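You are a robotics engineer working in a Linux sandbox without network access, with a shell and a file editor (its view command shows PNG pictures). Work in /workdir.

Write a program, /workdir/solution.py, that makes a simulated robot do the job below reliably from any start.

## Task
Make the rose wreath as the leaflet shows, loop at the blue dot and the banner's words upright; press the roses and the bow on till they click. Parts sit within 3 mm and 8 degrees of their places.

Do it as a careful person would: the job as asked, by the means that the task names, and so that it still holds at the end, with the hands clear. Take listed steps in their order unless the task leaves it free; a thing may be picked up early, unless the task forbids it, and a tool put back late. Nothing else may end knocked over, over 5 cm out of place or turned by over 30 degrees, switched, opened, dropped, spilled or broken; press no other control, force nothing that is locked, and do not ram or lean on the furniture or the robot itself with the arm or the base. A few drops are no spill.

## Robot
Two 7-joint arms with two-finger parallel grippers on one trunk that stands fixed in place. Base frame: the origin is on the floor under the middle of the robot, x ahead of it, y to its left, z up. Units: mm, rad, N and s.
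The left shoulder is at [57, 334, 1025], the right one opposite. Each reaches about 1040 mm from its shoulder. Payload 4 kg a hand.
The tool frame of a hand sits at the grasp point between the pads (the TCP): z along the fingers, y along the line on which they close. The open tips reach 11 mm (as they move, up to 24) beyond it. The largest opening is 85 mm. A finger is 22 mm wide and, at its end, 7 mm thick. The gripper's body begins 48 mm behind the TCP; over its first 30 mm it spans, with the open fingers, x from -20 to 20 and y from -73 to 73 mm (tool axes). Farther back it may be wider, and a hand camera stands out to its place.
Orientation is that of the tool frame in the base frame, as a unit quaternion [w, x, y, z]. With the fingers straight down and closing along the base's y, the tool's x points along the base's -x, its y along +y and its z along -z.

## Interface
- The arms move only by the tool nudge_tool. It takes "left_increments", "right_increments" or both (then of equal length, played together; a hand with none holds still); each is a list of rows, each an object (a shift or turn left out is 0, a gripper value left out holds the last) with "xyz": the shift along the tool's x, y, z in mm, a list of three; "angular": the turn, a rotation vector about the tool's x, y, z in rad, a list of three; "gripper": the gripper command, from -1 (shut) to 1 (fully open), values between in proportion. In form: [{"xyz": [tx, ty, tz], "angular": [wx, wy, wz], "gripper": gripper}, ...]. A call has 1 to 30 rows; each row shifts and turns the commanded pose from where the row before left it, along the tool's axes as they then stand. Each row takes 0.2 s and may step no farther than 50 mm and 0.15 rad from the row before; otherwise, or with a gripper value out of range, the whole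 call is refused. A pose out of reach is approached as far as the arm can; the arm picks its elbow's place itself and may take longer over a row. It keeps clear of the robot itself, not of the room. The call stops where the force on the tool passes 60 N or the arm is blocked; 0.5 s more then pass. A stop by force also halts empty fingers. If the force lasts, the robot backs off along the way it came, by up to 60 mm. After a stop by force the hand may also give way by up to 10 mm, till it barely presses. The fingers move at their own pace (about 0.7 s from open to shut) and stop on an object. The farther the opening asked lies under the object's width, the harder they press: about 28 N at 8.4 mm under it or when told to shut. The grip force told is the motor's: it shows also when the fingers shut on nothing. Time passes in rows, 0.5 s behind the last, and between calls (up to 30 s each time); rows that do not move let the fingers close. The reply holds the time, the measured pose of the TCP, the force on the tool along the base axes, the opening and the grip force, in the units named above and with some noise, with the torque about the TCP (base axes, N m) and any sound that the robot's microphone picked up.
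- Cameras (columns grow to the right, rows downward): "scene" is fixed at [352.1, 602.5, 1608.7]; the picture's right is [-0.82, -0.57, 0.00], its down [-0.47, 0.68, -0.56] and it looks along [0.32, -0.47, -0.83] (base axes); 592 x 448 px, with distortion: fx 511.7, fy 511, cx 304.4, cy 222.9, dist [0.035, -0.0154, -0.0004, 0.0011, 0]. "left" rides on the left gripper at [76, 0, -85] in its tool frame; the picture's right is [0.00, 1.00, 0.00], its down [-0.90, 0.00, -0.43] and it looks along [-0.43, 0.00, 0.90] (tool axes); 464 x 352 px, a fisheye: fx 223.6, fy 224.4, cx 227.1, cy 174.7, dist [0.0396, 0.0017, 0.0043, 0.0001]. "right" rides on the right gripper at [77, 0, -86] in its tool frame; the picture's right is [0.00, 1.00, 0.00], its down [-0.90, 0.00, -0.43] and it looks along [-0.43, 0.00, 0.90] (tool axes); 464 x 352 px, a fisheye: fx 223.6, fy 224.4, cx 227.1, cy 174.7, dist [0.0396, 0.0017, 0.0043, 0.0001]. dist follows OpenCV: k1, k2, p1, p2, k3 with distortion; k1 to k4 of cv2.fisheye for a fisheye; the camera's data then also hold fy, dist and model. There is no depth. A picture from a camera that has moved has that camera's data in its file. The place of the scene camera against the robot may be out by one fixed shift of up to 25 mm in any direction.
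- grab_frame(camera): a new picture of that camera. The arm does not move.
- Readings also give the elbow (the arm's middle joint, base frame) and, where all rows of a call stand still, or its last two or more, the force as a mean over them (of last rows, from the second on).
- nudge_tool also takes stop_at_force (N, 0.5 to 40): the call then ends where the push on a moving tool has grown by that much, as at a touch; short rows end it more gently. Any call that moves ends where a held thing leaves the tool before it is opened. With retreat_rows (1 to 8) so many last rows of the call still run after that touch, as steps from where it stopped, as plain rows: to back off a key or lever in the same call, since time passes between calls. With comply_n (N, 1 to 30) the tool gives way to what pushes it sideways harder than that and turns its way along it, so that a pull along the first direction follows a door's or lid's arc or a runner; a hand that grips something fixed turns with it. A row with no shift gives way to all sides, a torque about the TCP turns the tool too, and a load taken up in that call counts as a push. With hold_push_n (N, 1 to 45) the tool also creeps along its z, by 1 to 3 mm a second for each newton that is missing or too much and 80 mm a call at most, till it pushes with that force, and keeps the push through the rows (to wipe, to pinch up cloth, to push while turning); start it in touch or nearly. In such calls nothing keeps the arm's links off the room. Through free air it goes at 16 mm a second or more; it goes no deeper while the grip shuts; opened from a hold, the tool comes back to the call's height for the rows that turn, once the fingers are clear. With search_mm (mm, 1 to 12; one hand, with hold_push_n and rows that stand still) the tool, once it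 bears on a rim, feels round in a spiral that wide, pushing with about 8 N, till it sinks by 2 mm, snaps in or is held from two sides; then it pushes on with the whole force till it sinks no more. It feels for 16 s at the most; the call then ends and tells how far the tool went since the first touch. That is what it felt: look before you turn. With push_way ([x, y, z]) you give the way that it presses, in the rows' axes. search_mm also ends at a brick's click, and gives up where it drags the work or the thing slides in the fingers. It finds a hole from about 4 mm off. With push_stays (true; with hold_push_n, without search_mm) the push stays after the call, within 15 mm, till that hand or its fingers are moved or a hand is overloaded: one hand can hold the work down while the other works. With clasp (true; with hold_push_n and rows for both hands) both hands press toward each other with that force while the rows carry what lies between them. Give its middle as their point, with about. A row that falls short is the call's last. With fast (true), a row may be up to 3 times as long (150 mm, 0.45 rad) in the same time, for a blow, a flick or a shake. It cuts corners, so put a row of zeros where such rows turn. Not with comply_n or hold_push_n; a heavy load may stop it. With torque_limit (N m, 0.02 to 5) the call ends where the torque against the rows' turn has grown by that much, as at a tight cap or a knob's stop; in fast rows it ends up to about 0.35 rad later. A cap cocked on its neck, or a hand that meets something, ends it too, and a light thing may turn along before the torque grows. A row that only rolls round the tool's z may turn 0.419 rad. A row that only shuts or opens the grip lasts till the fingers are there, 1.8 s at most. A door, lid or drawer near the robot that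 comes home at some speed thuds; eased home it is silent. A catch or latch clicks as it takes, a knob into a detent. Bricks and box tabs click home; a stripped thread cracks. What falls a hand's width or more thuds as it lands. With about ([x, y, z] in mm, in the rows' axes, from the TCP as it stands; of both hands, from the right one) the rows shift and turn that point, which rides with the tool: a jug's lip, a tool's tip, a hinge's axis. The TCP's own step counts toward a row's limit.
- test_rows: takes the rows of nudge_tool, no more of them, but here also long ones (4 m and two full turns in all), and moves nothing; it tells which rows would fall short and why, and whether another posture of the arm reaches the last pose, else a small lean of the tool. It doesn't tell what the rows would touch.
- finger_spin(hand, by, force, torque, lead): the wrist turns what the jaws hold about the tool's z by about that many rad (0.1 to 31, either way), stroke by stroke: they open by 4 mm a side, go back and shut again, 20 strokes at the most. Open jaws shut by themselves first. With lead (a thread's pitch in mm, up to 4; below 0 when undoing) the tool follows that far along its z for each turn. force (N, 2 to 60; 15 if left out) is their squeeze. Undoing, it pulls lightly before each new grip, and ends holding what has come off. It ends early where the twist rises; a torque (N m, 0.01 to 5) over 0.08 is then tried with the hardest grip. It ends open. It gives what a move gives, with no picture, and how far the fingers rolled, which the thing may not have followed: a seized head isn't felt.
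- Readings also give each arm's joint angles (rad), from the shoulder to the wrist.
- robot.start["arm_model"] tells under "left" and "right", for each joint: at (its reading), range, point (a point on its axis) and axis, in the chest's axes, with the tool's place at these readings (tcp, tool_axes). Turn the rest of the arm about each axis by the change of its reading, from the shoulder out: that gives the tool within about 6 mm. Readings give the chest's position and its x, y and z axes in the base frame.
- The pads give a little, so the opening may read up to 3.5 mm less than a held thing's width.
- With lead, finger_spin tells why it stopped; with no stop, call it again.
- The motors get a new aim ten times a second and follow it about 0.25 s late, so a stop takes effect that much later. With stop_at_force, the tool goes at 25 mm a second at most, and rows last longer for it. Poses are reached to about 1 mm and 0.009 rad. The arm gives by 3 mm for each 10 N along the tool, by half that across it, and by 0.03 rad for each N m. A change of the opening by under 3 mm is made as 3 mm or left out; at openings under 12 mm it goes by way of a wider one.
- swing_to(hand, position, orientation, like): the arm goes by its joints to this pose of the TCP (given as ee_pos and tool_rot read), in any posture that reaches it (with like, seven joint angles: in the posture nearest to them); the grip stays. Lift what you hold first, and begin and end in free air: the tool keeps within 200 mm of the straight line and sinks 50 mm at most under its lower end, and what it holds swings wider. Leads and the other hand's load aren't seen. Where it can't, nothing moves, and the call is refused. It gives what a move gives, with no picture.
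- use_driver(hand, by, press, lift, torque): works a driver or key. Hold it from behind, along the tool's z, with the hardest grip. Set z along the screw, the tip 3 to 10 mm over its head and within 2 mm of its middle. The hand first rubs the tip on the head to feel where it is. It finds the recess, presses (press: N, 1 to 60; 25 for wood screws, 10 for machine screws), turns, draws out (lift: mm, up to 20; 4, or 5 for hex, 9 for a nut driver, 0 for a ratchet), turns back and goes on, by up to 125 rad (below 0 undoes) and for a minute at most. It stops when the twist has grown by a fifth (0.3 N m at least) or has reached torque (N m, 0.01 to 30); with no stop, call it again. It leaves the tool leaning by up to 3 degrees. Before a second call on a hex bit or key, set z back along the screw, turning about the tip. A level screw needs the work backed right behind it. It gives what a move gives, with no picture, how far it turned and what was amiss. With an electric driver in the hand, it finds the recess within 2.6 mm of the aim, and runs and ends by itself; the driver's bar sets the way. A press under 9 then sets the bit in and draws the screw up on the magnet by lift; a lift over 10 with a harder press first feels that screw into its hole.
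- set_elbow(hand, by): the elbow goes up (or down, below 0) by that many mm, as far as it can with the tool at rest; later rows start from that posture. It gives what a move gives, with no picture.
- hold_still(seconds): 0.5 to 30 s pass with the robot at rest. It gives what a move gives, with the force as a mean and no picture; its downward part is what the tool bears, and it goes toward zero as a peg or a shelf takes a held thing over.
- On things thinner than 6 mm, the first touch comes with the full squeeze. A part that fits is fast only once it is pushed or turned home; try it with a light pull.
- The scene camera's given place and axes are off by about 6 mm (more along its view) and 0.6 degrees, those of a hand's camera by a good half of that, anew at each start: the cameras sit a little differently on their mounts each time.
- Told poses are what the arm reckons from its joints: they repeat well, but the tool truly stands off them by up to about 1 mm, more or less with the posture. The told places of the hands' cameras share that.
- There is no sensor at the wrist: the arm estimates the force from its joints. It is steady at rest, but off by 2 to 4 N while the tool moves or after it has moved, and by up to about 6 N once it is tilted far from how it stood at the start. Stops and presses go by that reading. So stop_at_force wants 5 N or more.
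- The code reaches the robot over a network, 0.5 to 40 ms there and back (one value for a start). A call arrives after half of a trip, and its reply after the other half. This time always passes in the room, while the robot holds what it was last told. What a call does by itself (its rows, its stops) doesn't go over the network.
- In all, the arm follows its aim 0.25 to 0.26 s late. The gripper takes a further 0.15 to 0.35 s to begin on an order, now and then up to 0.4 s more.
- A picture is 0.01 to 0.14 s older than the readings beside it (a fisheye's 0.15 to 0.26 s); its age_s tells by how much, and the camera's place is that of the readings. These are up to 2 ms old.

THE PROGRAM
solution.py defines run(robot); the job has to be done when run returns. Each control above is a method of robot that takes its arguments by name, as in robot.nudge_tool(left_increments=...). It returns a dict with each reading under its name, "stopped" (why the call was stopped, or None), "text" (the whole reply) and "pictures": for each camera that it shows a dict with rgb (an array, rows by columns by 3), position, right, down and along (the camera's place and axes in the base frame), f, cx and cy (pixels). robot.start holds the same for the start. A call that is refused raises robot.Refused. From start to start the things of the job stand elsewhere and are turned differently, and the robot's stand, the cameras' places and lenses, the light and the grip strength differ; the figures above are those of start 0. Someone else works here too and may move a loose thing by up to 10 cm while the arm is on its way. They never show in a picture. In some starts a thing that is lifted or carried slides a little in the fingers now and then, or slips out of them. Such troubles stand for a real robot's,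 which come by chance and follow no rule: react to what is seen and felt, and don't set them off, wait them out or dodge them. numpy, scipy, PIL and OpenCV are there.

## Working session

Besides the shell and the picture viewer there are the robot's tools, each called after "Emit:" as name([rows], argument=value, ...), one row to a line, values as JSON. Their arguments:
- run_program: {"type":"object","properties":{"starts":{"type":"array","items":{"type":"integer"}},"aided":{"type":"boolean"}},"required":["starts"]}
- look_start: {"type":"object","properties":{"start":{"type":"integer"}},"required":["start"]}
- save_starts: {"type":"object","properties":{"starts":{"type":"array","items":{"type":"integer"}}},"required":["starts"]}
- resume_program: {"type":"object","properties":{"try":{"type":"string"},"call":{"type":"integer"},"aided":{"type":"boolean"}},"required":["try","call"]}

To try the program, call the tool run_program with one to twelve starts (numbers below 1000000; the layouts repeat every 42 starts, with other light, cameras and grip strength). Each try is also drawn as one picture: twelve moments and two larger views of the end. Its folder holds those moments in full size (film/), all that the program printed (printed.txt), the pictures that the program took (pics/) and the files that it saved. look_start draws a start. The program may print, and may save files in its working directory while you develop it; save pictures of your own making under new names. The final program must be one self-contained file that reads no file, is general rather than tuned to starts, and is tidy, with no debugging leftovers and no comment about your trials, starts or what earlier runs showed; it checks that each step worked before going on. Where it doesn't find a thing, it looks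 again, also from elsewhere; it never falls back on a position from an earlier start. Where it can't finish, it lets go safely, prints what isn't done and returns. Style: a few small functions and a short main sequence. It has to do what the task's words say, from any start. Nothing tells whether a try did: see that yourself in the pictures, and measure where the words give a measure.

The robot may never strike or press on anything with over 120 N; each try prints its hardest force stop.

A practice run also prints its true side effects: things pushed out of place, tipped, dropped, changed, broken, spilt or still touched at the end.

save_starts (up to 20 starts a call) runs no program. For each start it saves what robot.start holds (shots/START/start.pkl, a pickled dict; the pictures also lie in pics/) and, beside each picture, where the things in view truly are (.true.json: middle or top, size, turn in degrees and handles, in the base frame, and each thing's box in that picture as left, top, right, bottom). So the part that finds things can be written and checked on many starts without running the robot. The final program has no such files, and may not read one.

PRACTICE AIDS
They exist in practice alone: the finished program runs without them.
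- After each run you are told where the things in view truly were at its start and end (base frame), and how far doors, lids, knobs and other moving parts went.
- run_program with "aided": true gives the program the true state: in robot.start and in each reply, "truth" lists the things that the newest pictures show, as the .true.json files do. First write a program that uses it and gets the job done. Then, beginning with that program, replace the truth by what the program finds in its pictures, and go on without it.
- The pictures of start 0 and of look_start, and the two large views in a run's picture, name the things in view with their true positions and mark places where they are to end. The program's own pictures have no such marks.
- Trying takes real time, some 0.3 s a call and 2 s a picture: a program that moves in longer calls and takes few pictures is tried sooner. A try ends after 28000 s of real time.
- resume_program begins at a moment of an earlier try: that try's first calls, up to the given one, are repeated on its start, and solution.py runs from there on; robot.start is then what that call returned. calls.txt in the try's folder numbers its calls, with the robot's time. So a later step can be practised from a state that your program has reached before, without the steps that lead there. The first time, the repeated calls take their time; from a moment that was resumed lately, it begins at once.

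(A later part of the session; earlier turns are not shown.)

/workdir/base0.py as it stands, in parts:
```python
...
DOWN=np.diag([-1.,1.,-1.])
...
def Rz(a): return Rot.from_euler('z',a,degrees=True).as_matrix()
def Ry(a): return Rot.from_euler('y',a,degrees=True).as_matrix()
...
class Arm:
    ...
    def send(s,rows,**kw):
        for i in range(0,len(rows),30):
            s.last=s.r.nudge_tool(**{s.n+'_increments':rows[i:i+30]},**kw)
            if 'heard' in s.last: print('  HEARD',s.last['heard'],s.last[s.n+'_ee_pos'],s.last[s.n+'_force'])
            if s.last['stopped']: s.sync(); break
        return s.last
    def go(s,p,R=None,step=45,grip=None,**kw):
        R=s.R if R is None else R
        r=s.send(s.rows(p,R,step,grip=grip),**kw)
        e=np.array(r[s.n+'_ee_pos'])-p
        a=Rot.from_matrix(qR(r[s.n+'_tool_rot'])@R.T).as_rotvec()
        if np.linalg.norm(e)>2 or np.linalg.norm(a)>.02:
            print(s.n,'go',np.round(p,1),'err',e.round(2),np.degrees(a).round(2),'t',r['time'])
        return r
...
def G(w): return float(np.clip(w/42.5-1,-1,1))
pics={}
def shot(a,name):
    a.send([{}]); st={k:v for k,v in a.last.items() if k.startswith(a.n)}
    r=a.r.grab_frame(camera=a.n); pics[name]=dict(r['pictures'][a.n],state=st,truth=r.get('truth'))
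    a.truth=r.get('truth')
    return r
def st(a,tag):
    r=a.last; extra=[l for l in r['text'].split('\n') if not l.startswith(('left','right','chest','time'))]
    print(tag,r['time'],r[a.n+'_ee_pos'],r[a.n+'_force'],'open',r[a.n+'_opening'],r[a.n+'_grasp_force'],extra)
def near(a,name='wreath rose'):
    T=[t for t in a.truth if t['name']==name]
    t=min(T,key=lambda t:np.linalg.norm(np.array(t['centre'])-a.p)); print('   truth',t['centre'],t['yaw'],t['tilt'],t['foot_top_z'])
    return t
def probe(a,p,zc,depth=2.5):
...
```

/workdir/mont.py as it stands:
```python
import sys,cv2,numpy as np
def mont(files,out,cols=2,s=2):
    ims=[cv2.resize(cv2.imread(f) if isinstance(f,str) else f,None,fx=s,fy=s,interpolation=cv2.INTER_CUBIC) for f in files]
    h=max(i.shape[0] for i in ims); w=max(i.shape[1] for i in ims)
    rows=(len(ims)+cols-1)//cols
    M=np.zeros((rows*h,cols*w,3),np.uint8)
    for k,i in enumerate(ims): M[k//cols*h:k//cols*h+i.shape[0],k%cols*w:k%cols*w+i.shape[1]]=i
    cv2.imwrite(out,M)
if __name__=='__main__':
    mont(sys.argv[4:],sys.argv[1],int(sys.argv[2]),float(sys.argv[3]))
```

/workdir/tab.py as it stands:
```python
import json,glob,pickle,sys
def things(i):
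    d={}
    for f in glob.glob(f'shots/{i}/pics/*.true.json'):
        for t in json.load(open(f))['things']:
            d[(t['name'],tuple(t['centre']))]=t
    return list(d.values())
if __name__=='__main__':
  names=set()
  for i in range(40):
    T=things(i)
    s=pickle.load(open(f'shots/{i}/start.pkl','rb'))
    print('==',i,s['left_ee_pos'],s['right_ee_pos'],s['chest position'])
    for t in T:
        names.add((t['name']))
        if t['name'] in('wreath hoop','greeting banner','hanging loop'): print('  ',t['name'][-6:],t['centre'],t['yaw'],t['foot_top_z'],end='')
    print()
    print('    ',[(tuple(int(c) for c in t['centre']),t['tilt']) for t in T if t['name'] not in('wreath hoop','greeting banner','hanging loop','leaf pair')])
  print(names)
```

View /workdir/v/a.png

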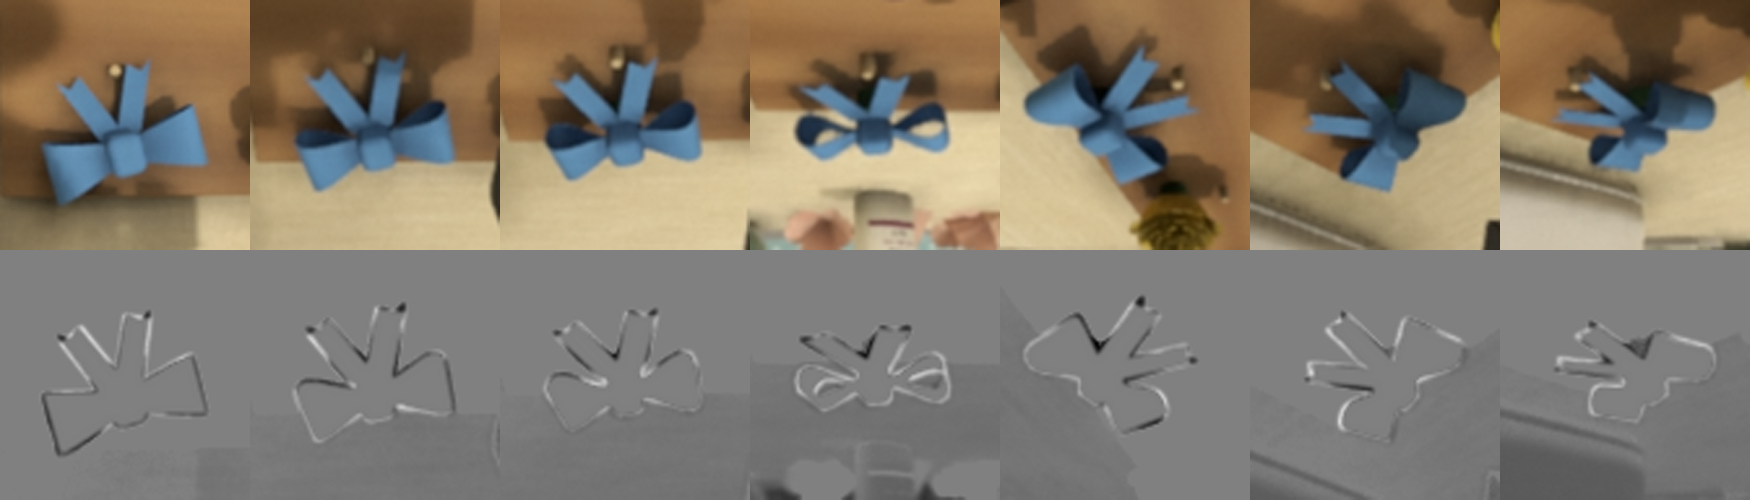

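```bash
cd /workdir; cat base0.py > solution.py; cat >> solution.py <<'E'
def run(robot):
    L=Arm(robot,'left'); Rr=Arm(robot,'right')
    Rr.go([450,-400,950],DOWN)
    H=np.array([525.6,7.4])
    def peg(k): a=np.radians(1.5+40*k); return H+92*np.array([np.cos(a),np.sin(a)])
    R=Rz(90)@DOWN
    L.go([635,305,830],R,grip=G(45)); L.go([635,305,787]); shot(L,'bo')
    for w in (29,26,23):
        L.send([{'gripper':G(w)},{},{}]); st(L,'ban%d'%w); near(L,'greeting banner')
    shot(L,'bc')
    L.go([635,305,850]); R=Rz(91.5)@DOWN; p=(peg(2)+peg(7))/2; L.go([*p,850],R); L.go([*p,806]); shot(L,'bh'); near(L,'greeting banner')
    for z in np.arange(802,774,-2):
        L.go([*p,z],step=1); L.send([{},{}]); st(L,'z%.1f'%z)
        if L.last['left_force'][2]>6: break
    shot(L,'bd'); near(L,'greeting banner')
    L.send([{'gripper':G(45)}]); L.go([*p,860]); shot(L,'bu'); near(L,'greeting banner'); near(L,'wreath hoop')
    R=Rz(90)@DOWN; x,y=541,235.2
    L.go([x,y,830],R,grip=G(30)); L.go([x,y,790]); shot(L,'lo'); L.send([{'gripper':-1}]); st(L,'loop'); shot(L,'lc')
    L.go([x,y,850]); R=Rz(181.5)@DOWN; p=peg(0); L.go([*p,850],R); L.go([*p,812]); shot(L,'lh'); near(L,'hanging loop')
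    q=probe(L,p,806.5,3.5)
    for z in np.arange(800,779,-2):
        L.go([*q,z],step=1); L.send([{},{}]); st(L,'z%.1f'%z)
        if L.last['left_force'][2]>5: break
    shot(L,'ld'); near(L,'hanging loop')
    L.send([{'gripper':G(30)}]); L.go([*q,860]); shot(L,'lu'); near(L,'hanging loop'); near(L,'wreath hoop')
    L.go([450,400,950],Rz(90)@DOWN)
    H=np.array([524.9,8.0])
    x,y,z=678.4,-364.9,793.3; R=Rz(-74.2)@DOWN
    Rr.go([x,y,840],R,grip=G(34)); Rr.go([x,y,z]); Rr.send([{}]); st(Rr,'bow z%d'%z); shot(Rr,'wo')
    for w in (16,13):
        Rr.send([{'gripper':G(w)},{},{}]); st(Rr,'bow%d'%w)
    shot(Rr,'wc')
    Rr.go([x,y,860]); shot(Rr,'wl'); p=peg(0); Rr.go([*p,860],Rz(-88.5)@DOWN); Rr.go([*p,822]); shot(Rr,'wh')
    p=probe(Rr,p,817.7,3)
    if p is not None:
      for z in np.arange(812,795,-1.5):
        Rr.go([*p,z],step=.5); Rr.send([{},{}]); st(Rr,'z%.1f'%z)
        if Rr.last['right_force'][2]>25: break
      shot(Rr,'wd')
      Rr.send([{'gripper':G(34)}]); Rr.go([*p,850]); shot(Rr,'wu')
      Rr.send([{'gripper':-1}]); Rr.go([*p,824]); 
      for z in np.arange(820,795,-2):
        Rr.go([*p,z],step=.5); Rr.send([{},{}]); st(Rr,'z%.1f'%(z))
        if Rr.last['right_force'][2]>28: break
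      Rr.go([*p,860]); shot(Rr,'wp')
      Rr.go([p[0]-10,p[1]-10,830],Rz(-20)@Ry(-35)@DOWN,grip=1); shot(Rr,'ws')
    p=peg(5)
    Rr.go([*p,860],DOWN,grip=G(25)); Rr.go([*p,790]); Rr.send([{'gripper':-1}]); st(Rr,'peg'); Rr.go([p[0]-55,p[1],790],step=5); st(Rr,'pulled')
    Rr.send([{'gripper':G(25)}]); Rr.go([p[0]-55,p[1],880]); shot(Rr,'hp'); near(Rr,'wreath hoop')
    pickle.dump(pics,open('pics.pkl','wb'))
E
```

```text
(no output)
```

Emit:
run_program(starts=[32], aided=true)

```text
start 32: the program ran to its end; ended at 175 s after 176 calls; force stops 0; side effects: none; picture: runs/013_start32/film.png
truly, at the start (base frame, mm): wreath hoop middle [525.0, 8.0, 765.0], turned -89.0 degrees; greeting banner middle [635.0, 305.0, 769.0], turned -90.0 degrees; hanging loop middle [541.0, 216.0, 769.0], turned 180.0 degrees; leaf pair middle [425.0, 397.0, 768.0], turned -90.0 degrees; leaf pair middle [425.0, 305.0, 768.0], turned -90.0 degrees; leaf pair middle [425.0, 213.0, 768.0], turned -90.0 degrees; leaf pair middle [483.0, 397.0, 768.0], turned -90.0 degrees; leaf pair middle [483.0, 305.0, 768.0], turned -90.0 degrees; leaf pair middle [483.0, 213.0, 768.0], turned -90.0 degrees; leaf pair middle [541.0, 397.0, 768.0], turned -90.0 degrees; leaf pair middle [541.0, 305.0, 768.0], turned -90.0 degrees; wreath rose middle [519.0, -267.0, 774.0], turned -171.0 degrees; wreath rose middle [443.0, -190.0, 774.0], turned 103.0 degrees; wreath rose middle [672.0, -290.0, 774.0], turned 139.0 degrees; wreath rose middle [464.0, -396.0, 774.0], turned -61.0 degrees; wreath rose middle [551.0, -370.0, 774.0], turned -90.0 degrees
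truly, at the end (base frame, mm): wreath hoop middle [472.0, -1.0, 765.0], turned -94.0 degrees; greeting banner middle [488.0, -2.0, 761.0], turned -94.0 degrees; hanging loop middle [584.0, -7.0, 765.0], turned -92.0 degrees; leaf pair middle [425.0, 397.0, 768.0], turned -90.0 degrees; leaf pair middle [425.0, 305.0, 768.0], turned -90.0 degrees; leaf pair middle [425.0, 213.0, 768.0], turned -90.0 degrees; leaf pair middle [483.0, 397.0, 768.0], turned -90.0 degrees; leaf pair middle [483.0, 305.0, 768.0], turned -90.0 degrees; leaf pair middle [483.0, 213.0, 768.0], turned -90.0 degrees; leaf pair middle [541.0, 397.0, 768.0], turned -90.0 degrees; leaf pair middle [541.0, 305.0, 768.0], turned -90.0 degrees; wreath rose middle [519.0, -267.0, 774.0], turned -171.0 degrees; wreath rose middle [443.0, -190.0, 774.0], turned 103.0 degrees; wreath rose middle [672.0, -290.0, 774.0], turned 139.0 degrees; wreath rose middle [464.0, -396.0, 774.0], turned -61.0 degrees; wreath rose middle [551.0, -370.0, 774.0], turned -90.0 degrees

right go [616.9  10.4 801.5] err [0.13 0.29 7.6 ] [0.08 0.08 0.28] t 120.2
z801.5 121.1 [617.0, 10.7, 809.1] [-2.5, -0.3, 12.5] open 15.2 8.5 []
right go [616.9  10.4 800. ] err [0.13 0.39 9.  ] [0.08 0.24 0.28] t 122.2
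z800.0 123.2 [617.1, 10.8, 809.0] [-4.0, -1.7, 14.4] open 15.2 9.1 []
right go [616.9  10.4 798.5] err [ 0.13  0.29 10.5 ] [0.08 0.08 0.28] t 124.3
z798.5 125.2 [617.0, 10.7, 809.0] [-3.9, -1.2, 16.7] open 15.2 8.8 []
right go [616.9  10.4 797. ] err [ 0.13  0.39 12.  ] [0.08 0.08 0.28] t 126.3
z797.0 127.2 [617.1, 10.8, 809.0] [-4.4, -1.6, 18.1] open 15.2 9.2 []
right go [616.9  10.4 795.5] err [ 0.23  0.39 13.5 ] [0.16 0.   0.28] t 128.3
z795.5 129.2 [617.1, 10.8, 809.0] [-5.4, -2.3, 20.9] open 15.2 9.1 []
z820.0 138.6 [616.9, 10.0, 821.5] [-1.0, -0.4, 3.2] open 0.0 25.3 []
right go [616.9  10.4 818. ] err [ 0.03 -0.41  3.5 ] [ 0.08 -0.08  0.12] t 139.9
z818.0 140.8 [616.9, 10.0, 821.5] [-1.6, -0.7, 4.6] open 0.0 25.3 []
right go [616.9  10.4 816. ] err [ 0.03 -0.41  5.4 ] [ 0.08 -0.24  0.12] t 142.2
z816.0 143.1 [616.9, 10.0, 821.4] [-2.6, -1.4, 7.4] open 0.0 24.7 []
right go [616.9  10.4 814. ] err [ 0.03 -0.41  7.4 ] [ 0.08 -0.24  0.12] t 144.4
z814.0 145.3 [616.9, 10.0, 821.4] [-3.7, -2.1, 10.1] open 0.0 24.7 []
right go [616.9  10.4 812. ] err [ 0.03 -0.31  9.3 ] [ 0.08 -0.24  0.12] t 146.6
z812.0 147.5 [617.0, 10.1, 821.4] [-4.5, -2.7, 12.7] open 0.0 25.4 []
right go [616.9  10.4 810. ] err [ 0.13 -0.31 11.3 ] [ 0.08 -0.24  0.28] t 148.8
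z810.0 149.8 [617.0, 10.1, 821.3] [-5.6, -3.5, 15.6] open 0.0 25.2 []
right go [616.9  10.4 808. ] err [ 0.23 -0.21 13.3 ] [ 0.08 -0.24  0.28] t 151.1
z808.0 152.0 [617.1, 10.2, 821.3] [-6.7, -4.1, 18.4] open 0.0 25.1 []
right go [616.9  10.4 806. ] err [ 0.33 -0.21 15.2 ] [ 0.08 -0.24  0.28] t 153.3
z806.0 154.2 [617.2, 10.3, 821.2] [-7.7, -4.7, 21.2] open 0.0 25.0 []
right go [616.9  10.4 804. ] err [ 0.43 -0.11 17.2 ] [ 0.08 -0.24  0.28] t 155.5
z804.0 156.5 [617.4, 10.3, 821.2] [-8.7, -5.5, 23.9] open 0.0 24.5 []
right go [616.9  10.4 802. ] err [ 0.33  0.19 19.3 ] [ 0.09 -0.4   0.2 ] t 157.8
z802.0 158.7 [617.2, 10.6, 821.3] [-9.7, -6.0, 26.7] open 0.0 24.8 []
right go [616.9  10.4 800. ] err [ 0.43  0.19 21.2 ] [ 0.17 -0.48  0.28] t 160.0
z800.0 160.9 [617.3, 10.7, 821.2] [-9.8, -5.8, 28.7] open 0.0 25.3 []
peg 169.7 [439.1, -26.2, 789.7] [1.0, 0.2, -0.1] open 6.1 33.7 []
pulled 172.4 [384.2, -26.6, 789.6] [1.5, 1.1, -1.3] open 6.1 33.8 []
   truth [472.0, -1.0, 765.0] -94.0 0 [750.0, 781.0]
```

```bash
cd /workdir; grep -v " go " runs/013_start32/printed.txt | head -80; python -c "
import pickle
from mont import mont
P=pickle.load(open('runs/013_start32/pics.pkl','rb'))
print(list(P))
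mont([P[k]['rgb'][:,:,::-1].copy() for k in P],'v/a.png',4,1)
"
```

```text
ban29 8.1 [634.4, 304.6, 786.8] [-1.8, 0.8, -1.4] open 29.1 0.0 []
   truth [635.0, 305.0, 769.0] -90.0 0 [768.0, 771.0]
ban26 9.2 [634.4, 304.6, 786.9] [-2.0, 0.8, -1.4] open 28.0 19.9 []
   truth [635.0, 305.0, 769.0] -90.0 0 [768.0, 771.0]
ban23 10.3 [634.4, 304.6, 786.9] [-1.9, 0.9, -1.4] open 28.0 20.1 []
   truth [635.0, 305.0, 769.0] -90.0 0 [768.0, 771.0]
   truth [541.0, 8.0, 789.0] -89.0 0 [787.0, 790.0]
z802.0 17.7 [541.7, 7.9, 801.9] [0.3, 1.9, 0.0] open 28.0 19.8 []
z800.0 19.5 [541.5, 7.9, 799.4] [-0.5, 1.5, 0.5] open 28.0 20.4 []
z798.0 21.3 [541.5, 8.0, 797.5] [-0.6, 0.5, 0.6] open 28.0 20.3 []
z796.0 23.1 [541.5, 8.0, 795.4] [-0.8, 0.5, 0.2] open 28.0 19.4 []
z794.0 25.0 [541.5, 7.7, 793.3] [-0.8, 0.2, 0.0] open 28.0 20.1 []
z792.0 26.8 [541.5, 7.7, 791.4] [-1.2, -0.1, -0.6] open 28.0 19.8 []
z790.0 28.6 [541.7, 7.7, 789.3] [-1.2, -0.1, -0.9] open 28.0 19.8 []
z788.0 30.4 [541.5, 7.7, 787.4] [-1.1, -0.4, -0.4] open 28.0 19.6 []
z786.0 32.3 [542.0, 7.8, 785.7] [-1.2, -0.2, -0.3] open 28.0 20.0 []
z784.0 34.1 [541.8, 7.6, 783.2] [-1.0, 0.1, -0.8] open 28.0 19.8 []
z782.0 35.9 [541.6, 7.8, 781.6] [-1.0, 0.1, -1.0] open 28.0 19.9 []
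z780.0 37.8 [540.9, 8.0, 779.4] [-0.4, 0.0, -1.3] open 28.0 20.0 []
z778.0 39.6 [541.2, 7.8, 778.9] [-1.0, 0.6, 1.7] open 28.0 19.9 []
z776.0 41.4 [541.2, 7.7, 778.9] [-1.6, 0.8, 3.9] open 28.0 20.0 []
   truth [541.0, 8.0, 761.0] -89.0 0 [760.0, 763.0]
   truth [541.0, 8.0, 761.0] -89.0 0 [760.0, 763.0]
   truth [525.0, 8.0, 765.0] -89.0 0 [750.0, 781.0]
loop 49.6 [540.6, 235.4, 789.7] [-1.0, 1.7, -1.7] open 16.0 35.1 []
   truth [637.0, 11.0, 792.0] -88.0 0 [787.0, 798.0]
  probe [0 0] [0.4 0.2] -3.7 [-0.6, 1.7, -0.8]
z800.0 61.8 [618.0, 10.0, 800.0] [-0.6, 1.7, -1.0] open 16.0 34.8 []
z798.0 63.6 [618.0, 9.9, 797.8] [-1.0, 1.3, -0.9] open 16.0 35.0 []
z796.0 65.4 [617.3, 10.1, 795.8] [-0.6, 1.3, -0.9] open 16.0 34.8 []
z794.0 67.3 [617.3, 10.3, 793.7] [-1.3, 1.3, -1.0] open 16.0 34.7 []
z792.0 69.1 [617.4, 10.1, 791.8] [-1.0, 1.0, -1.3] open 16.0 34.6 []
z790.0 70.9 [617.5, 9.8, 789.5] [-0.3, 0.7, -1.0] open 16.0 35.0 []
z788.0 72.8 [617.6, 9.8, 787.8] [0.0, 0.4, -1.6] open 16.0 34.6 []
z786.0 74.6 [617.6, 9.9, 785.8] [-0.2, 0.3, -1.4] open 16.0 34.7 []
z784.0 76.4 [617.9, 9.7, 785.5] [-1.3, 1.3, 1.6] open 16.0 35.0 []
z782.0 78.2 [617.9, 9.7, 785.5] [-1.0, 1.2, 4.2] open 16.0 34.3 []
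z780.0 80.1 [617.9, 9.7, 785.5] [-2.0, 1.7, 6.9] open 16.0 34.7 []
   truth [637.0, 10.0, 766.0] -88.0 0 [760.0, 771.0]
   truth [637.0, 10.0, 765.0] -88.0 0 [760.0, 771.0]
   truth [525.0, 8.0, 765.0] -89.0 0 [750.0, 781.0]
bow z793 91.5 [678.5, -365.3, 793.5] [0.1, 0.3, -1.0] open 33.9 0.0 []
bow16 94.2 [678.6, -365.3, 793.5] [0.1, 0.3, -0.9] open 25.3 0.1 ['stopped in row 3 (right hand): the held thing left the tool; the commanded pose is now the measured one']
bow13 95.5 [678.6, -365.3, 793.7] [0.3, 0.2, -0.8] open 15.7 8.7 []
  probe [0 0] [-0.2  0.6] -2.9 [1.3, 1.1, -0.5]
z812.0 106.9 [616.6, 10.5, 811.9] [0.0, 1.0, 0.1] open 15.7 8.9 []
z810.5 109.0 [616.5, 10.5, 811.3] [-0.2, 0.8, 1.4] open 15.7 9.2 []
z809.0 111.0 [616.5, 10.8, 810.1] [-0.3, 0.9, 3.4] open 15.7 8.6 []
z807.5 113.0 [616.7, 11.0, 810.0] [-0.6, 0.7, 4.2] open 15.7 8.7 []
  HEARD snap [616.8, 10.7, 809.1] [-0.9, 0.2, 6.0]
z806.0 115.0 [616.8, 10.7, 809.1] [-0.9, 0.2, 6.1] open 15.2 9.1 []
z804.5 117.1 [616.9, 10.7, 809.1] [-2.1, -0.5, 8.9] open 15.2 8.7 []
z803.0 119.1 [617.0, 10.8, 809.1] [-2.6, -0.8, 10.4] open 15.2 8.7 []
z801.5 121.1 [617.0, 10.7, 809.1] [-2.5, -0.3, 12.5] open 15.2 8.5 []
z800.0 123.2 [617.1, 10.8, 809.0] [-4.0, -1.7, 14.4] open 15.2 9.1 []
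z798.5 125.2 [617.0, 10.7, 809.0] [-3.9, -1.2, 16.7] open 15.2 8.8 []
z797.0 127.2 [617.1, 10.8, 809.0] [-4.4, -1.6, 18.1] open 15.2 9.2 []
z795.5 129.2 [617.1, 10.8, 809.0] [-5.4, -2.3, 20.9] open 15.2 9.1 []
z820.0 138.6 [616.9, 10.0, 821.5] [-1.0, -0.4, 3.2] open 0.0 25.3 []
z818.0 140.8 [616.9, 10.0, 821.5] [-1.6, -0.7, 4.6] open 0.0 25.3 []
z816.0 143.1 [616.9, 10.0, 821.4] [-2.6, -1.4, 7.4] open 0.0 24.7 []
z814.0 145.3 [616.9, 10.0, 821.4] [-3.7, -2.1, 10.1] open 0.0 24.7 []
z812.0 147.5 [617.0, 10.1, 821.4] [-4.5, -2.7, 12.7] open 0.0 25.4 []
z810.0 149.8 [617.0, 10.1, 821.3] [-5.6, -3.5, 15.6] open 0.0 25.2 []
z808.0 152.0 [617.1, 10.2, 821.3] [-6.7, -4.1, 18.4] open 0.0 25.1 []
z806.0 154.2 [617.2, 10.3, 821.2] [-7.7, -4.7, 21.2] open 0.0 25.0 []
z804.0 156.5 [617.4, 10.3, 821.2] [-8.7, -5.5, 23.9] open 0.0 24.5 []
z802.0 158.7 [617.2, 10.6, 821.3] [-9.7, -6.0, 26.7] open 0.0 24.8 []
z800.0 160.9 [617.3, 10.7, 821.2] [-9.8, -5.8, 28.7] open 0.0 25.3 []
peg 169.7 [439.1, -26.2, 789.7] [1.0, 0.2, -0.1] open 6.1 33.7 []
pulled 172.4 [384.2, -26.6, 789.6] [1.5, 1.1, -1.3] open 6.1 33.8 []
   truth [472.0, -1.0, 765.0] -94.0 0 [750.0, 781.0]
['bo', 'bc', 'bh', 'bd', 'bu', 'lo', 'lc', 'lh', 'ld', 'lu', 'wo', 'wc', 'wl', 'wh', 'wd', 'wu', 'wp', 'ws', 'hp']
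```

View /workdir/v/a.png

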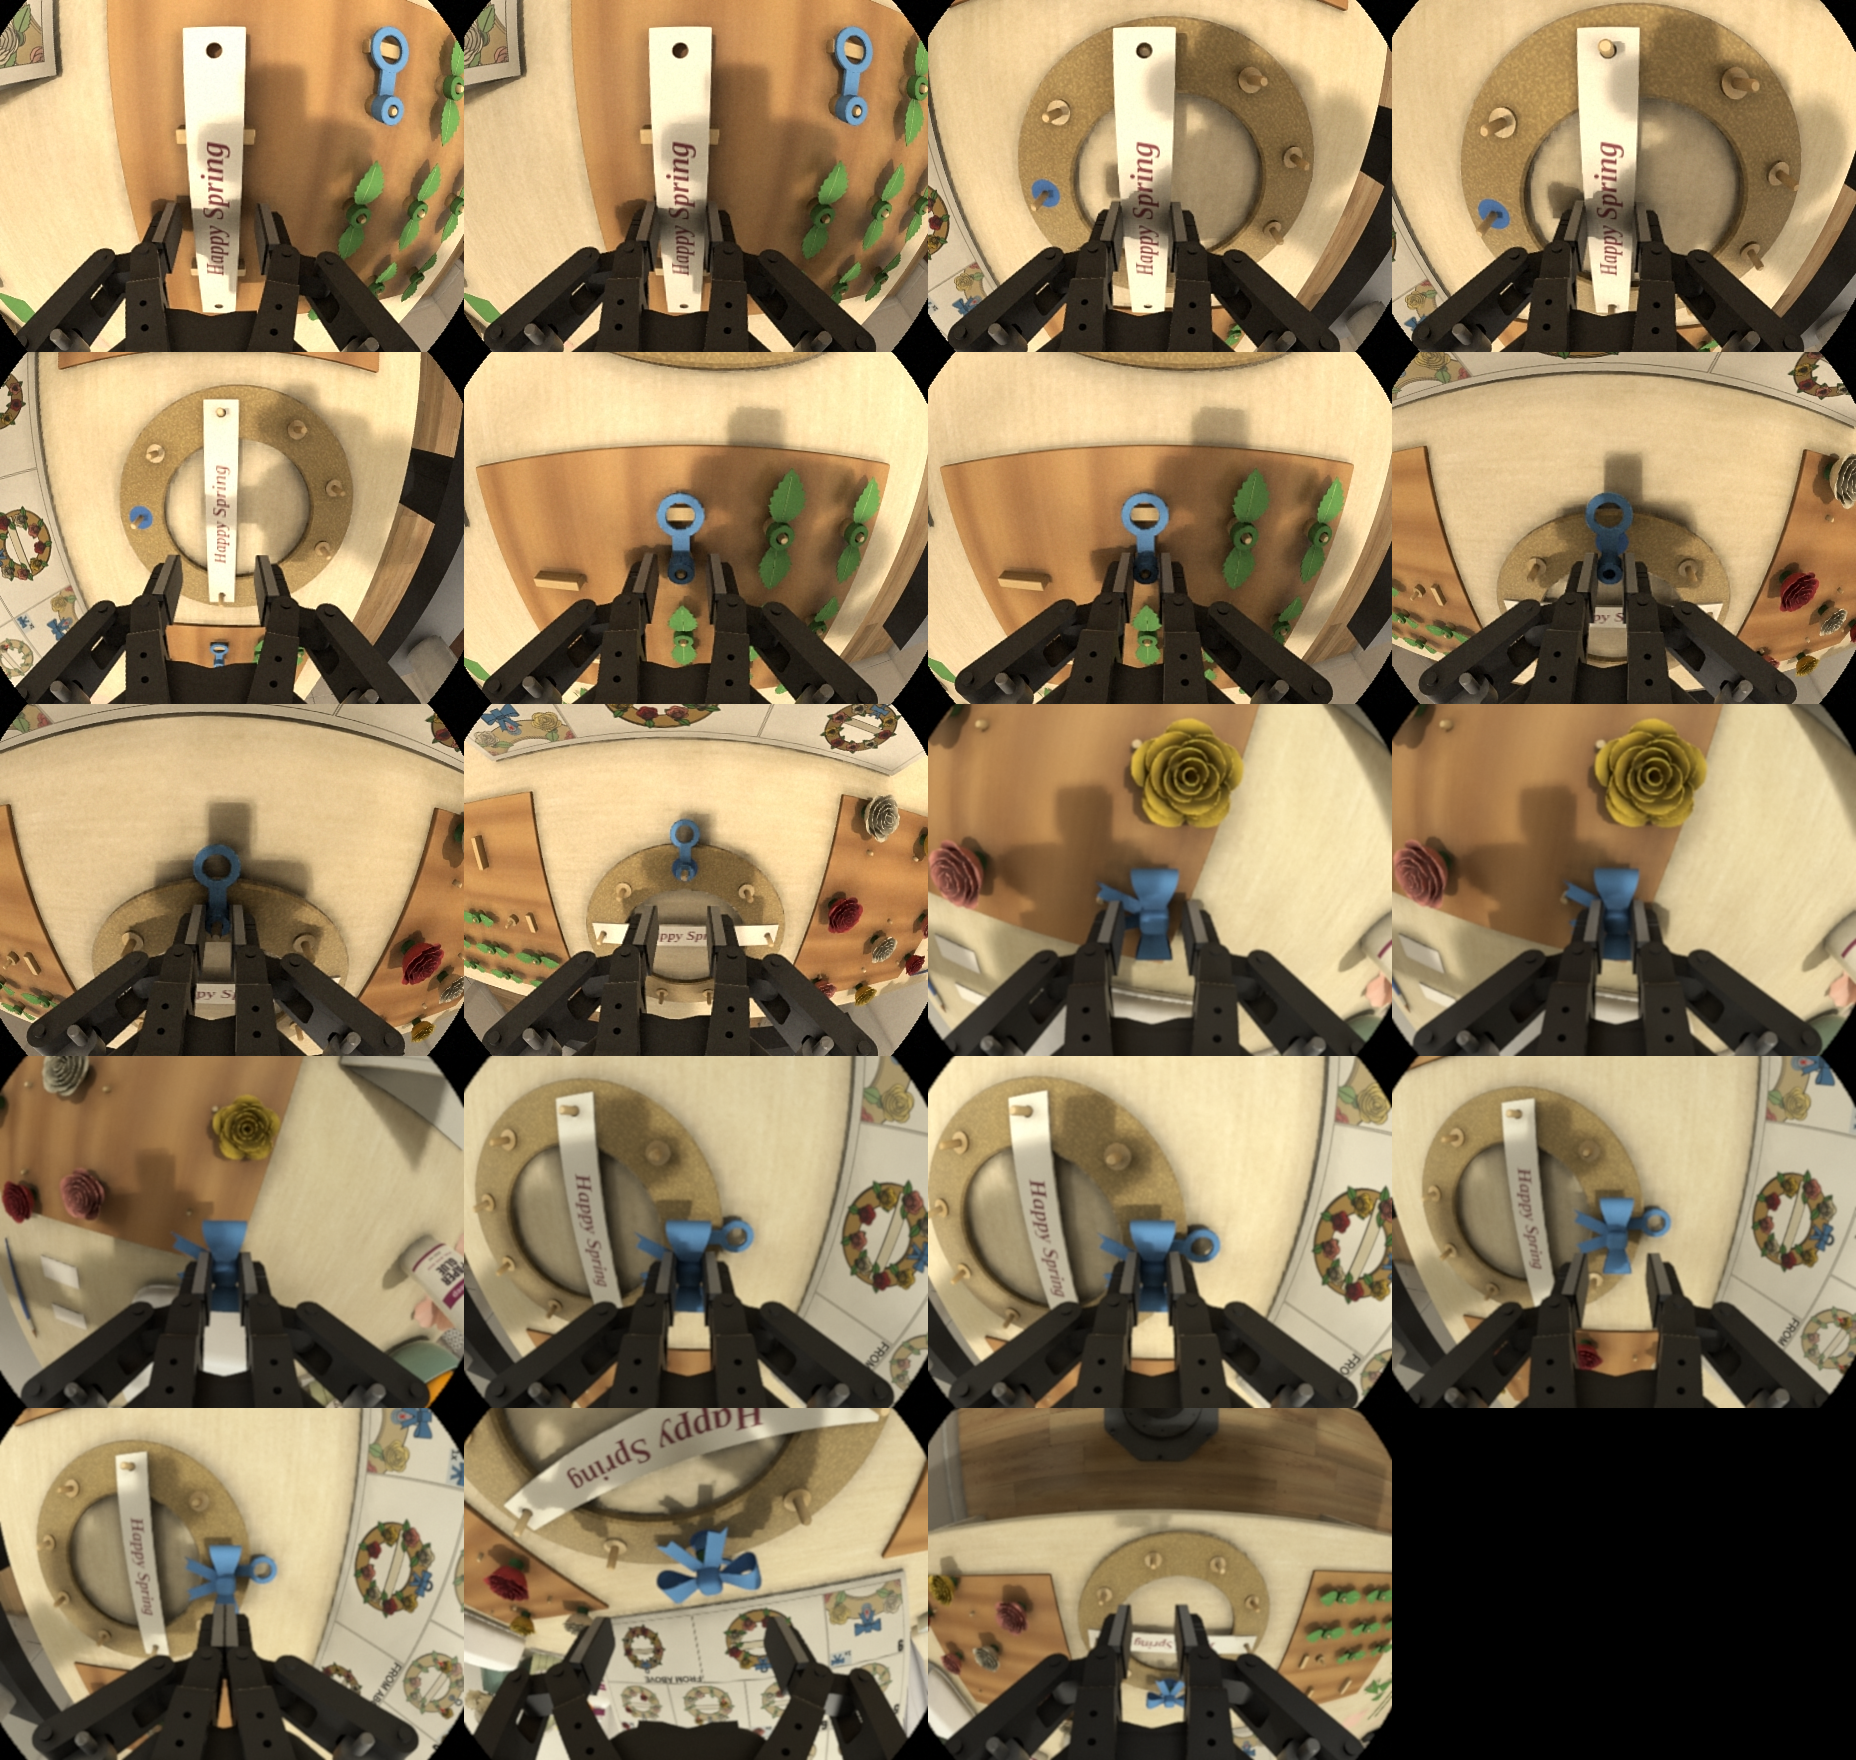

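```bash
cd /workdir; python -c "
import pickle,cv2
from mont import mont
A=[]
for i in range(42):
    s=pickle.load(open(f'shots/{i}/start.pkl','rb'))
    im=s['pictures']['right']['rgb'][:,:,::-1].copy(); cv2.putText(im,str(i),(5,35),0,1.3,(0,0,255),3); A.append(im)
mont(A,'v/a.png',7,.6)
print(s['arm_model'])
"
```

```text
{'left': {'at': [0.40404, 0.40701, -0.28082, 1.27112, 0.11065, 1.47637, 2.46685], 'range': [[-3.05433, 3.05433], [-2.19911, 2.19911], [-3.05433, 3.05433], [0.03491, 2.53073], [-3.05433, 3.05433], [-2.04204, 2.04204], [-3.05433, 3.05433]], 'point': [[60.0, 330.0, -128.4], [62.1, 334.9, 0.0], [141.2, 308.1, 193.2], [213.9, 270.3, 387.1], [372.2, 135.9, 368.5], [454.5, 70.0, 358.7], [454.7, 69.7, 191.3]], 'axis': [[0.0, 0.0, -1.0], [0.3932, 0.9194, 0.0], [0.364, -0.1557, 0.9183], [0.6119, 0.7833, -0.1097], [0.7784, -0.621, -0.0924], [0.6236, 0.7817, 0.0002], [0.0017, -0.0011, -1.0]], 'slides': [False, False, False, False, False, False, False], 'tcp': [455.0, 69.5, 49.2], 'tool_axes': [[-1.0, -0.0014, -0.0017], [-0.0014, 1.0, -0.0011], [0.0017, -0.0011, -1.0]]}, 'right': {'at': [-0.50981, 0.69255, -1.04528, 1.39923, 0.59638, 1.38474, 2.60089], 'range': [[-3.05433, 3.05433], [-2.19911, 2.19911], [-3.05433, 3.05433], [0.03491, 2.53073], [-3.05433, 3.05433], [-2.04204, 2.04204], [-3.05433, 3.05433]], 'point': [[60.0, -330.0, -128.4], [57.4, -334.7, 0.0], [171.5, -405.8, 161.9], [286.6, -466.5, 327.4], [460.2, -356.3, 292.5], [549.4, -302.7, 273.0], [549.4, -302.4, 105.5]], 'axis': [[0.0, 0.0, 1.0], [0.488, 0.8729, 0.0], [-0.5573, 0.3116, -0.7696], [-0.3364, 0.7627, 0.5523], [-0.8431, -0.5052, 0.1842], [-0.5139, 0.8578, 0.0004], [-0.0006, -0.0008, 1.0]], 'slides': [False, False, False, False, False, False, False], 'tcp': [549.5, -302.3, -36.5], 'tool_axes':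 [[-1.0, 0.001, -0.0006], [0.001, 1.0, 0.0008], [0.0006, 0.0008, -1.0]]}}
```

View /workdir/v/a.png

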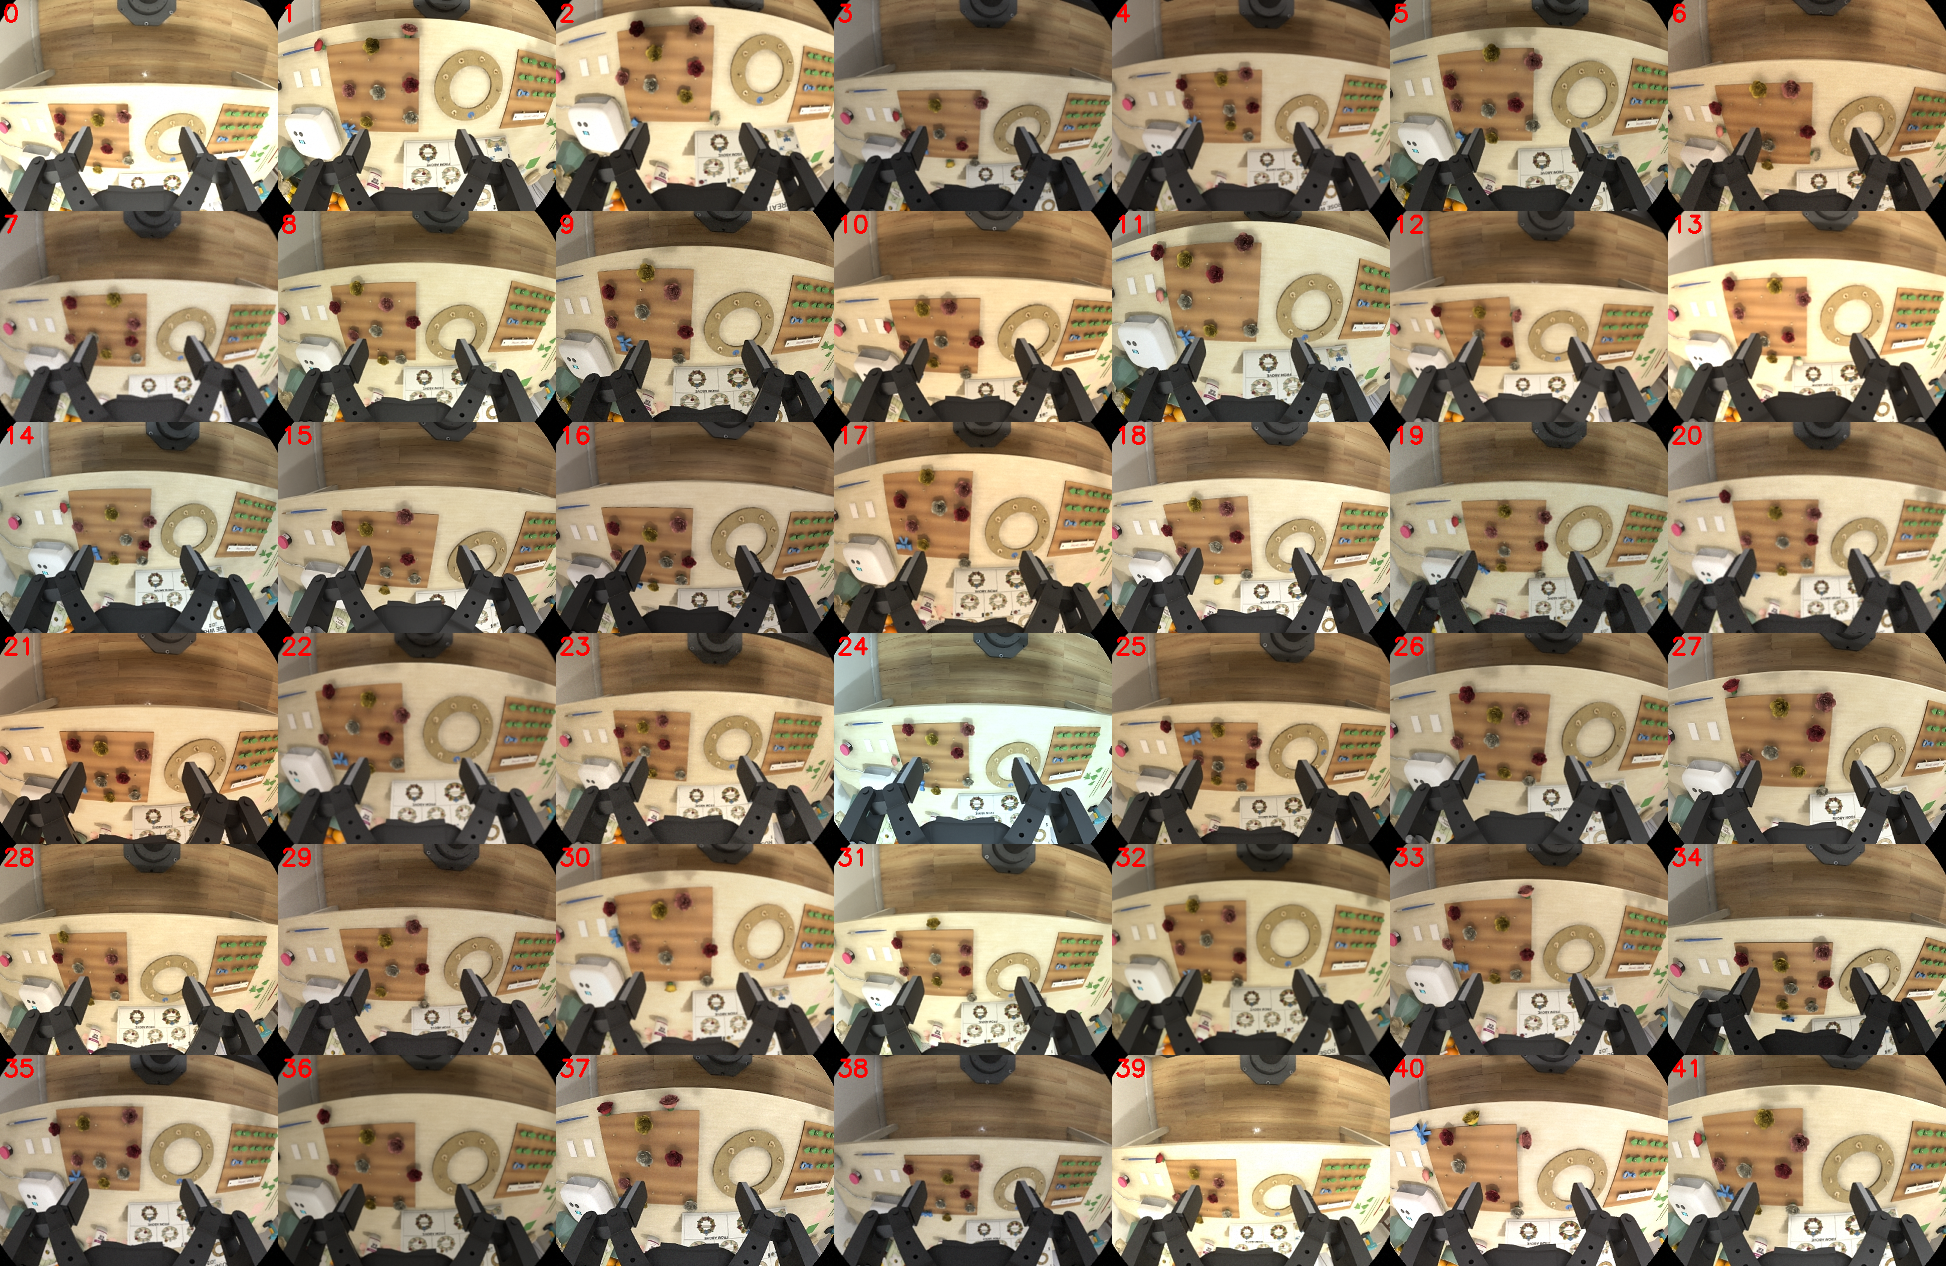

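```bash
cd /workdir; cat > reach.py <<'E'
import numpy as np
from tab import things
SL=np.array([60,330,1025.]); SR=np.array([60,-330,1025.])
def need(S,p,axis,tmax):
    a=np.array([np.cos(axis),np.sin(axis),0]); best=[]
    for t in np.radians(np.arange(-tmax,tmax+1,1)):
        w=p+333*(np.array([0,0,np.cos(t)])-a*np.sin(t)); best.append((np.linalg.norm(w-S)-4,abs(np.degrees(t))))
    ok=[b for b in best if b[0]<=720]
    return round(min(b[1] for b in ok)) if ok else '+%d'%(min(b[0] for b in best)-720)
for i in range(42):
    T=things(i); g=lambda n:[t for t in T if t['name']==n]
    h=g('wreath hoop')[0]; H=np.array(h['centre']); yaw=np.radians(h['yaw']+90)
    lp=np.array(g('hanging loop')[0]['centre']); b=g('greeting banner')[0]; B=np.array(b['centre'])
    out=[]
    for pull in (0,45):
        Hh=H-[pull,0,0]
        pg=lambda k,z:np.array([Hh[0]+92*np.cos(yaw+k*np.radians(40)),Hh[1]+92*np.sin(yaw+k*np.radians(40)),z])
        out.append([need(SL,pg(k,790),yaw+np.radians(40*k+20),25) for k in (1,2,7,8)]+['lp',need(SL,pg(0,790),yaw,25),'bow',need(SR,pg(0,790),yaw+np.pi/2,20),need(SL,pg(0,790),yaw+np.pi/2,20)])
    print(i,H[:2],round(np.degrees(yaw)),'edge',lp[0]-185,'ban',need(SL,B+[0,0,15],np.radians(b['yaw']),25),*out[0],'|',*out[1])
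E
python reach.py
```

```text
0 [693.  67.] 0 edge 506.0 ban +9 13 0 5 10 lp 10 bow +58 +20 | 0 0 0 3 lp 3 bow +16 6
1 [534. -44.] 9 edge 356.0 ban 0 0 0 0 0 lp 0 bow 0 0 | 0 0 0 0 lp 0 bow 0 0
2 [ 519. -136.] -3 edge 372.0 ban 0 0 0 3 6 lp 2 bow 0 3 | 0 0 0 0 lp 0 bow 0 0
3 [659.  62.] 1 edge 456.0 ban 0 0 0 0 5 lp 5 bow +27 12 | 0 0 0 0 lp 0 bow 15 0
4 [642.  68.] 0 edge 402.0 ban 0 0 0 0 2 lp 2 bow +11 3 | 0 0 0 0 lp 0 bow 9 0
5 [537. -86.] 4 edge 356.0 ban 0 0 0 0 2 lp 0 bow 0 0 | 0 0 0 0 lp 0 bow 0 0
6 [696.  66.] 2 edge 507.0 ban +8 17 0 6 11 lp 11 bow +65 +18 | 0 0 0 4 lp 3 bow +23 7
7 [638.  62.] -8 edge 464.0 ban 0 0 0 0 1 lp 2 bow 16 6 | 0 0 0 0 lp 0 bow 4 0
8 [681. -56.] 1 edge 438.0 ban 0 +43 0 15 19 lp 19 bow +13 +40 | +4 0 8 13 lp 11 bow 3 20
9 [622. -87.] -1 edge 406.0 ban 0 +10 0 10 14 lp 13 bow 0 +3 | 0 0 4 8 lp 5 bow 0 7
10 [677.  21.] 1 edge 499.0 ban 0 +0 0 7 11 lp 11 bow +30 +13 | 0 0 0 5 lp 3 bow 15 6
11 [587.  11.] -5 edge 365.0 ban 0 0 0 0 0 lp 0 bow 0 0 | 0 0 0 0 lp 0 bow 0 0
12 [637. -35.] 3 edge 456.0 ban 0 0 0 7 11 lp 9 bow 8 15 | 0 0 0 4 lp 1 bow 0 1
13 [630. -39.] 7 edge 471.0 ban 0 0 0 7 10 lp 8 bow 6 11 | 0 0 0 4 lp 0 bow 0 0
14 [605. -97.] 4 edge 395.0 ban 0 0 0 9 13 lp 11 bow 0 14 | 0 0 3 7 lp 2 bow 0 3
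15 [732. -31.] 1 edge 506.0 ban +5 +74 7 21 24 lp 25 bow +68 +80 | +35 0 14 18 lp 17 bow +24 +37
16 [669. -78.] 4 edge 518.0 ban +3 +39 0 16 20 lp 20 bow +3 +30 | 4 0 10 13 lp 12 bow 0 17
17 [578.  70.] -2 edge 356.0 ban 0 0 0 0 0 lp 0 bow 4 0 | 0 0 0 0 lp 0 bow 0 0
18 [675. -77.] -2 edge 456.0 ban 0 +49 0 16 20 lp 20 bow 18 +50 | +12 0 10 14 lp 13 bow 0 +9
19 [623. -47.] -1 edge 456.0 ban 0 0 0 5 10 lp 8 bow 0 15 | 0 0 0 3 lp 1 bow 0 1
20 [634.  70.] -4 edge 406.0 ban 0 0 0 0 1 lp 0 bow 19 0 | 0 0 0 0 lp 0 bow 6 0
21 [695. -32.] -2 edge 513.0 ban +0 +41 0 15 19 lp 19 bow +25 +52 | +4 0 7 12 lp 11 bow 11 +10
22 [541.  70.] 1 edge 373.0 ban 0 0 0 0 0 lp 0 bow 0 0 | 0 0 0 0 lp 0 bow 0 0
23 [581. -32.] 2 edge 406.0 ban 0 0 0 0 2 lp 0 bow 0 0 | 0 0 0 0 lp 0 bow 0 0
24 [735. -73.] 0 edge 516.0 ban +5 +98 14 +2 +18 lp +23 bow +60 +99 | +60 1 18 22 lp 23 bow +16 +57
25 [ 617. -132.] 95 edge 456.0 ban 0 0 0 +21 3 lp 0 bow 0 0 | 0 0 17 0 lp 0 bow 0 0
26 [591.  10.] -5 edge 397.0 ban 0 0 0 0 0 lp 0 bow 0 0 | 0 0 0 0 lp 0 bow 0 0
27 [693. -92.] 0 edge 442.0 ban 0 +72 4 21 25 lp 25 bow +15 +67 | +33 0 14 18 lp 18 bow 2 +26
28 [691.   7.] -6 edge 460.0 ban 0 +12 0 9 14 lp 15 bow +22 +46 | 0 0 2 7 lp 7 bow 13 +3
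29 [636. -77.] -4 edge 456.0 ban 0 +17 0 10 14 lp 14 bow 0 +19 | 0 0 4 8 lp 6 bow 0 12
30 [582. -19.] 1 edge 406.0 ban 0 0 0 0 1 lp 0 bow 0 0 | 0 0 0 0 lp 0 bow 0 0
31 [ 696. -137.] 1 edge 456.0 ban 0 +95 10 +5 +26 lp +29 bow +14 +86 | +56 0 20 24 lp 24 bow 0 +46
32 [525.   8.] 1 edge 356.0 ban 0 0 0 0 0 lp 0 bow 0 0 | 0 0 0 0 lp 0 bow 0 0
33 [637. -49.] -3 edge 405.0 ban 0 +2 0 7 12 lp 11 bow 3 +7 | 0 0 1 5 lp 3 bow 0 6
34 [689.  -9.] 1 edge 494.0 ban +4 +26 0 12 16 lp 16 bow +32 +32 | 0 0 5 9 lp 8 bow 15 16
35 [534. -14.] -1 edge 362.0 ban 0 0 0 0 0 lp 0 bow 0 0 | 0 0 0 0 lp 0 bow 0 0
36 [651.  64.] 5 edge 460.0 ban 0 0 0 0 4 lp 3 bow +30 6 | 0 0 0 0 lp 0 bow 15 0
37 [603. -47.] -9 edge 404.0 ban 0 0 0 1 6 lp 6 bow 0 14 | 0 0 0 0 lp 0 bow 0 0
38 [707.  73.] 3 edge 502.0 ban +3 +3 0 7 12 lp 12 bow +80 +25 | 0 0 0 5 lp 4 bow +39 10
39 [721. -35.] 0 edge 506.0 ban +5 +66 5 20 23 lp 24 bow +54 +73 | +28 0 12 16 lp 16 bow +10 +31
40 [675. -32.] -1 edge 456.0 ban 0 +25 0 12 16 lp 15 bow +8 +31 | 0 0 5 9 lp 8 bow 4 16
41 [ 670. -138.] -4 edge 461.0 ban 0 +80 6 23 +3 lp +7 bow 5 +75 | +43 0 16 20 lp 20 bow 0 +36
```

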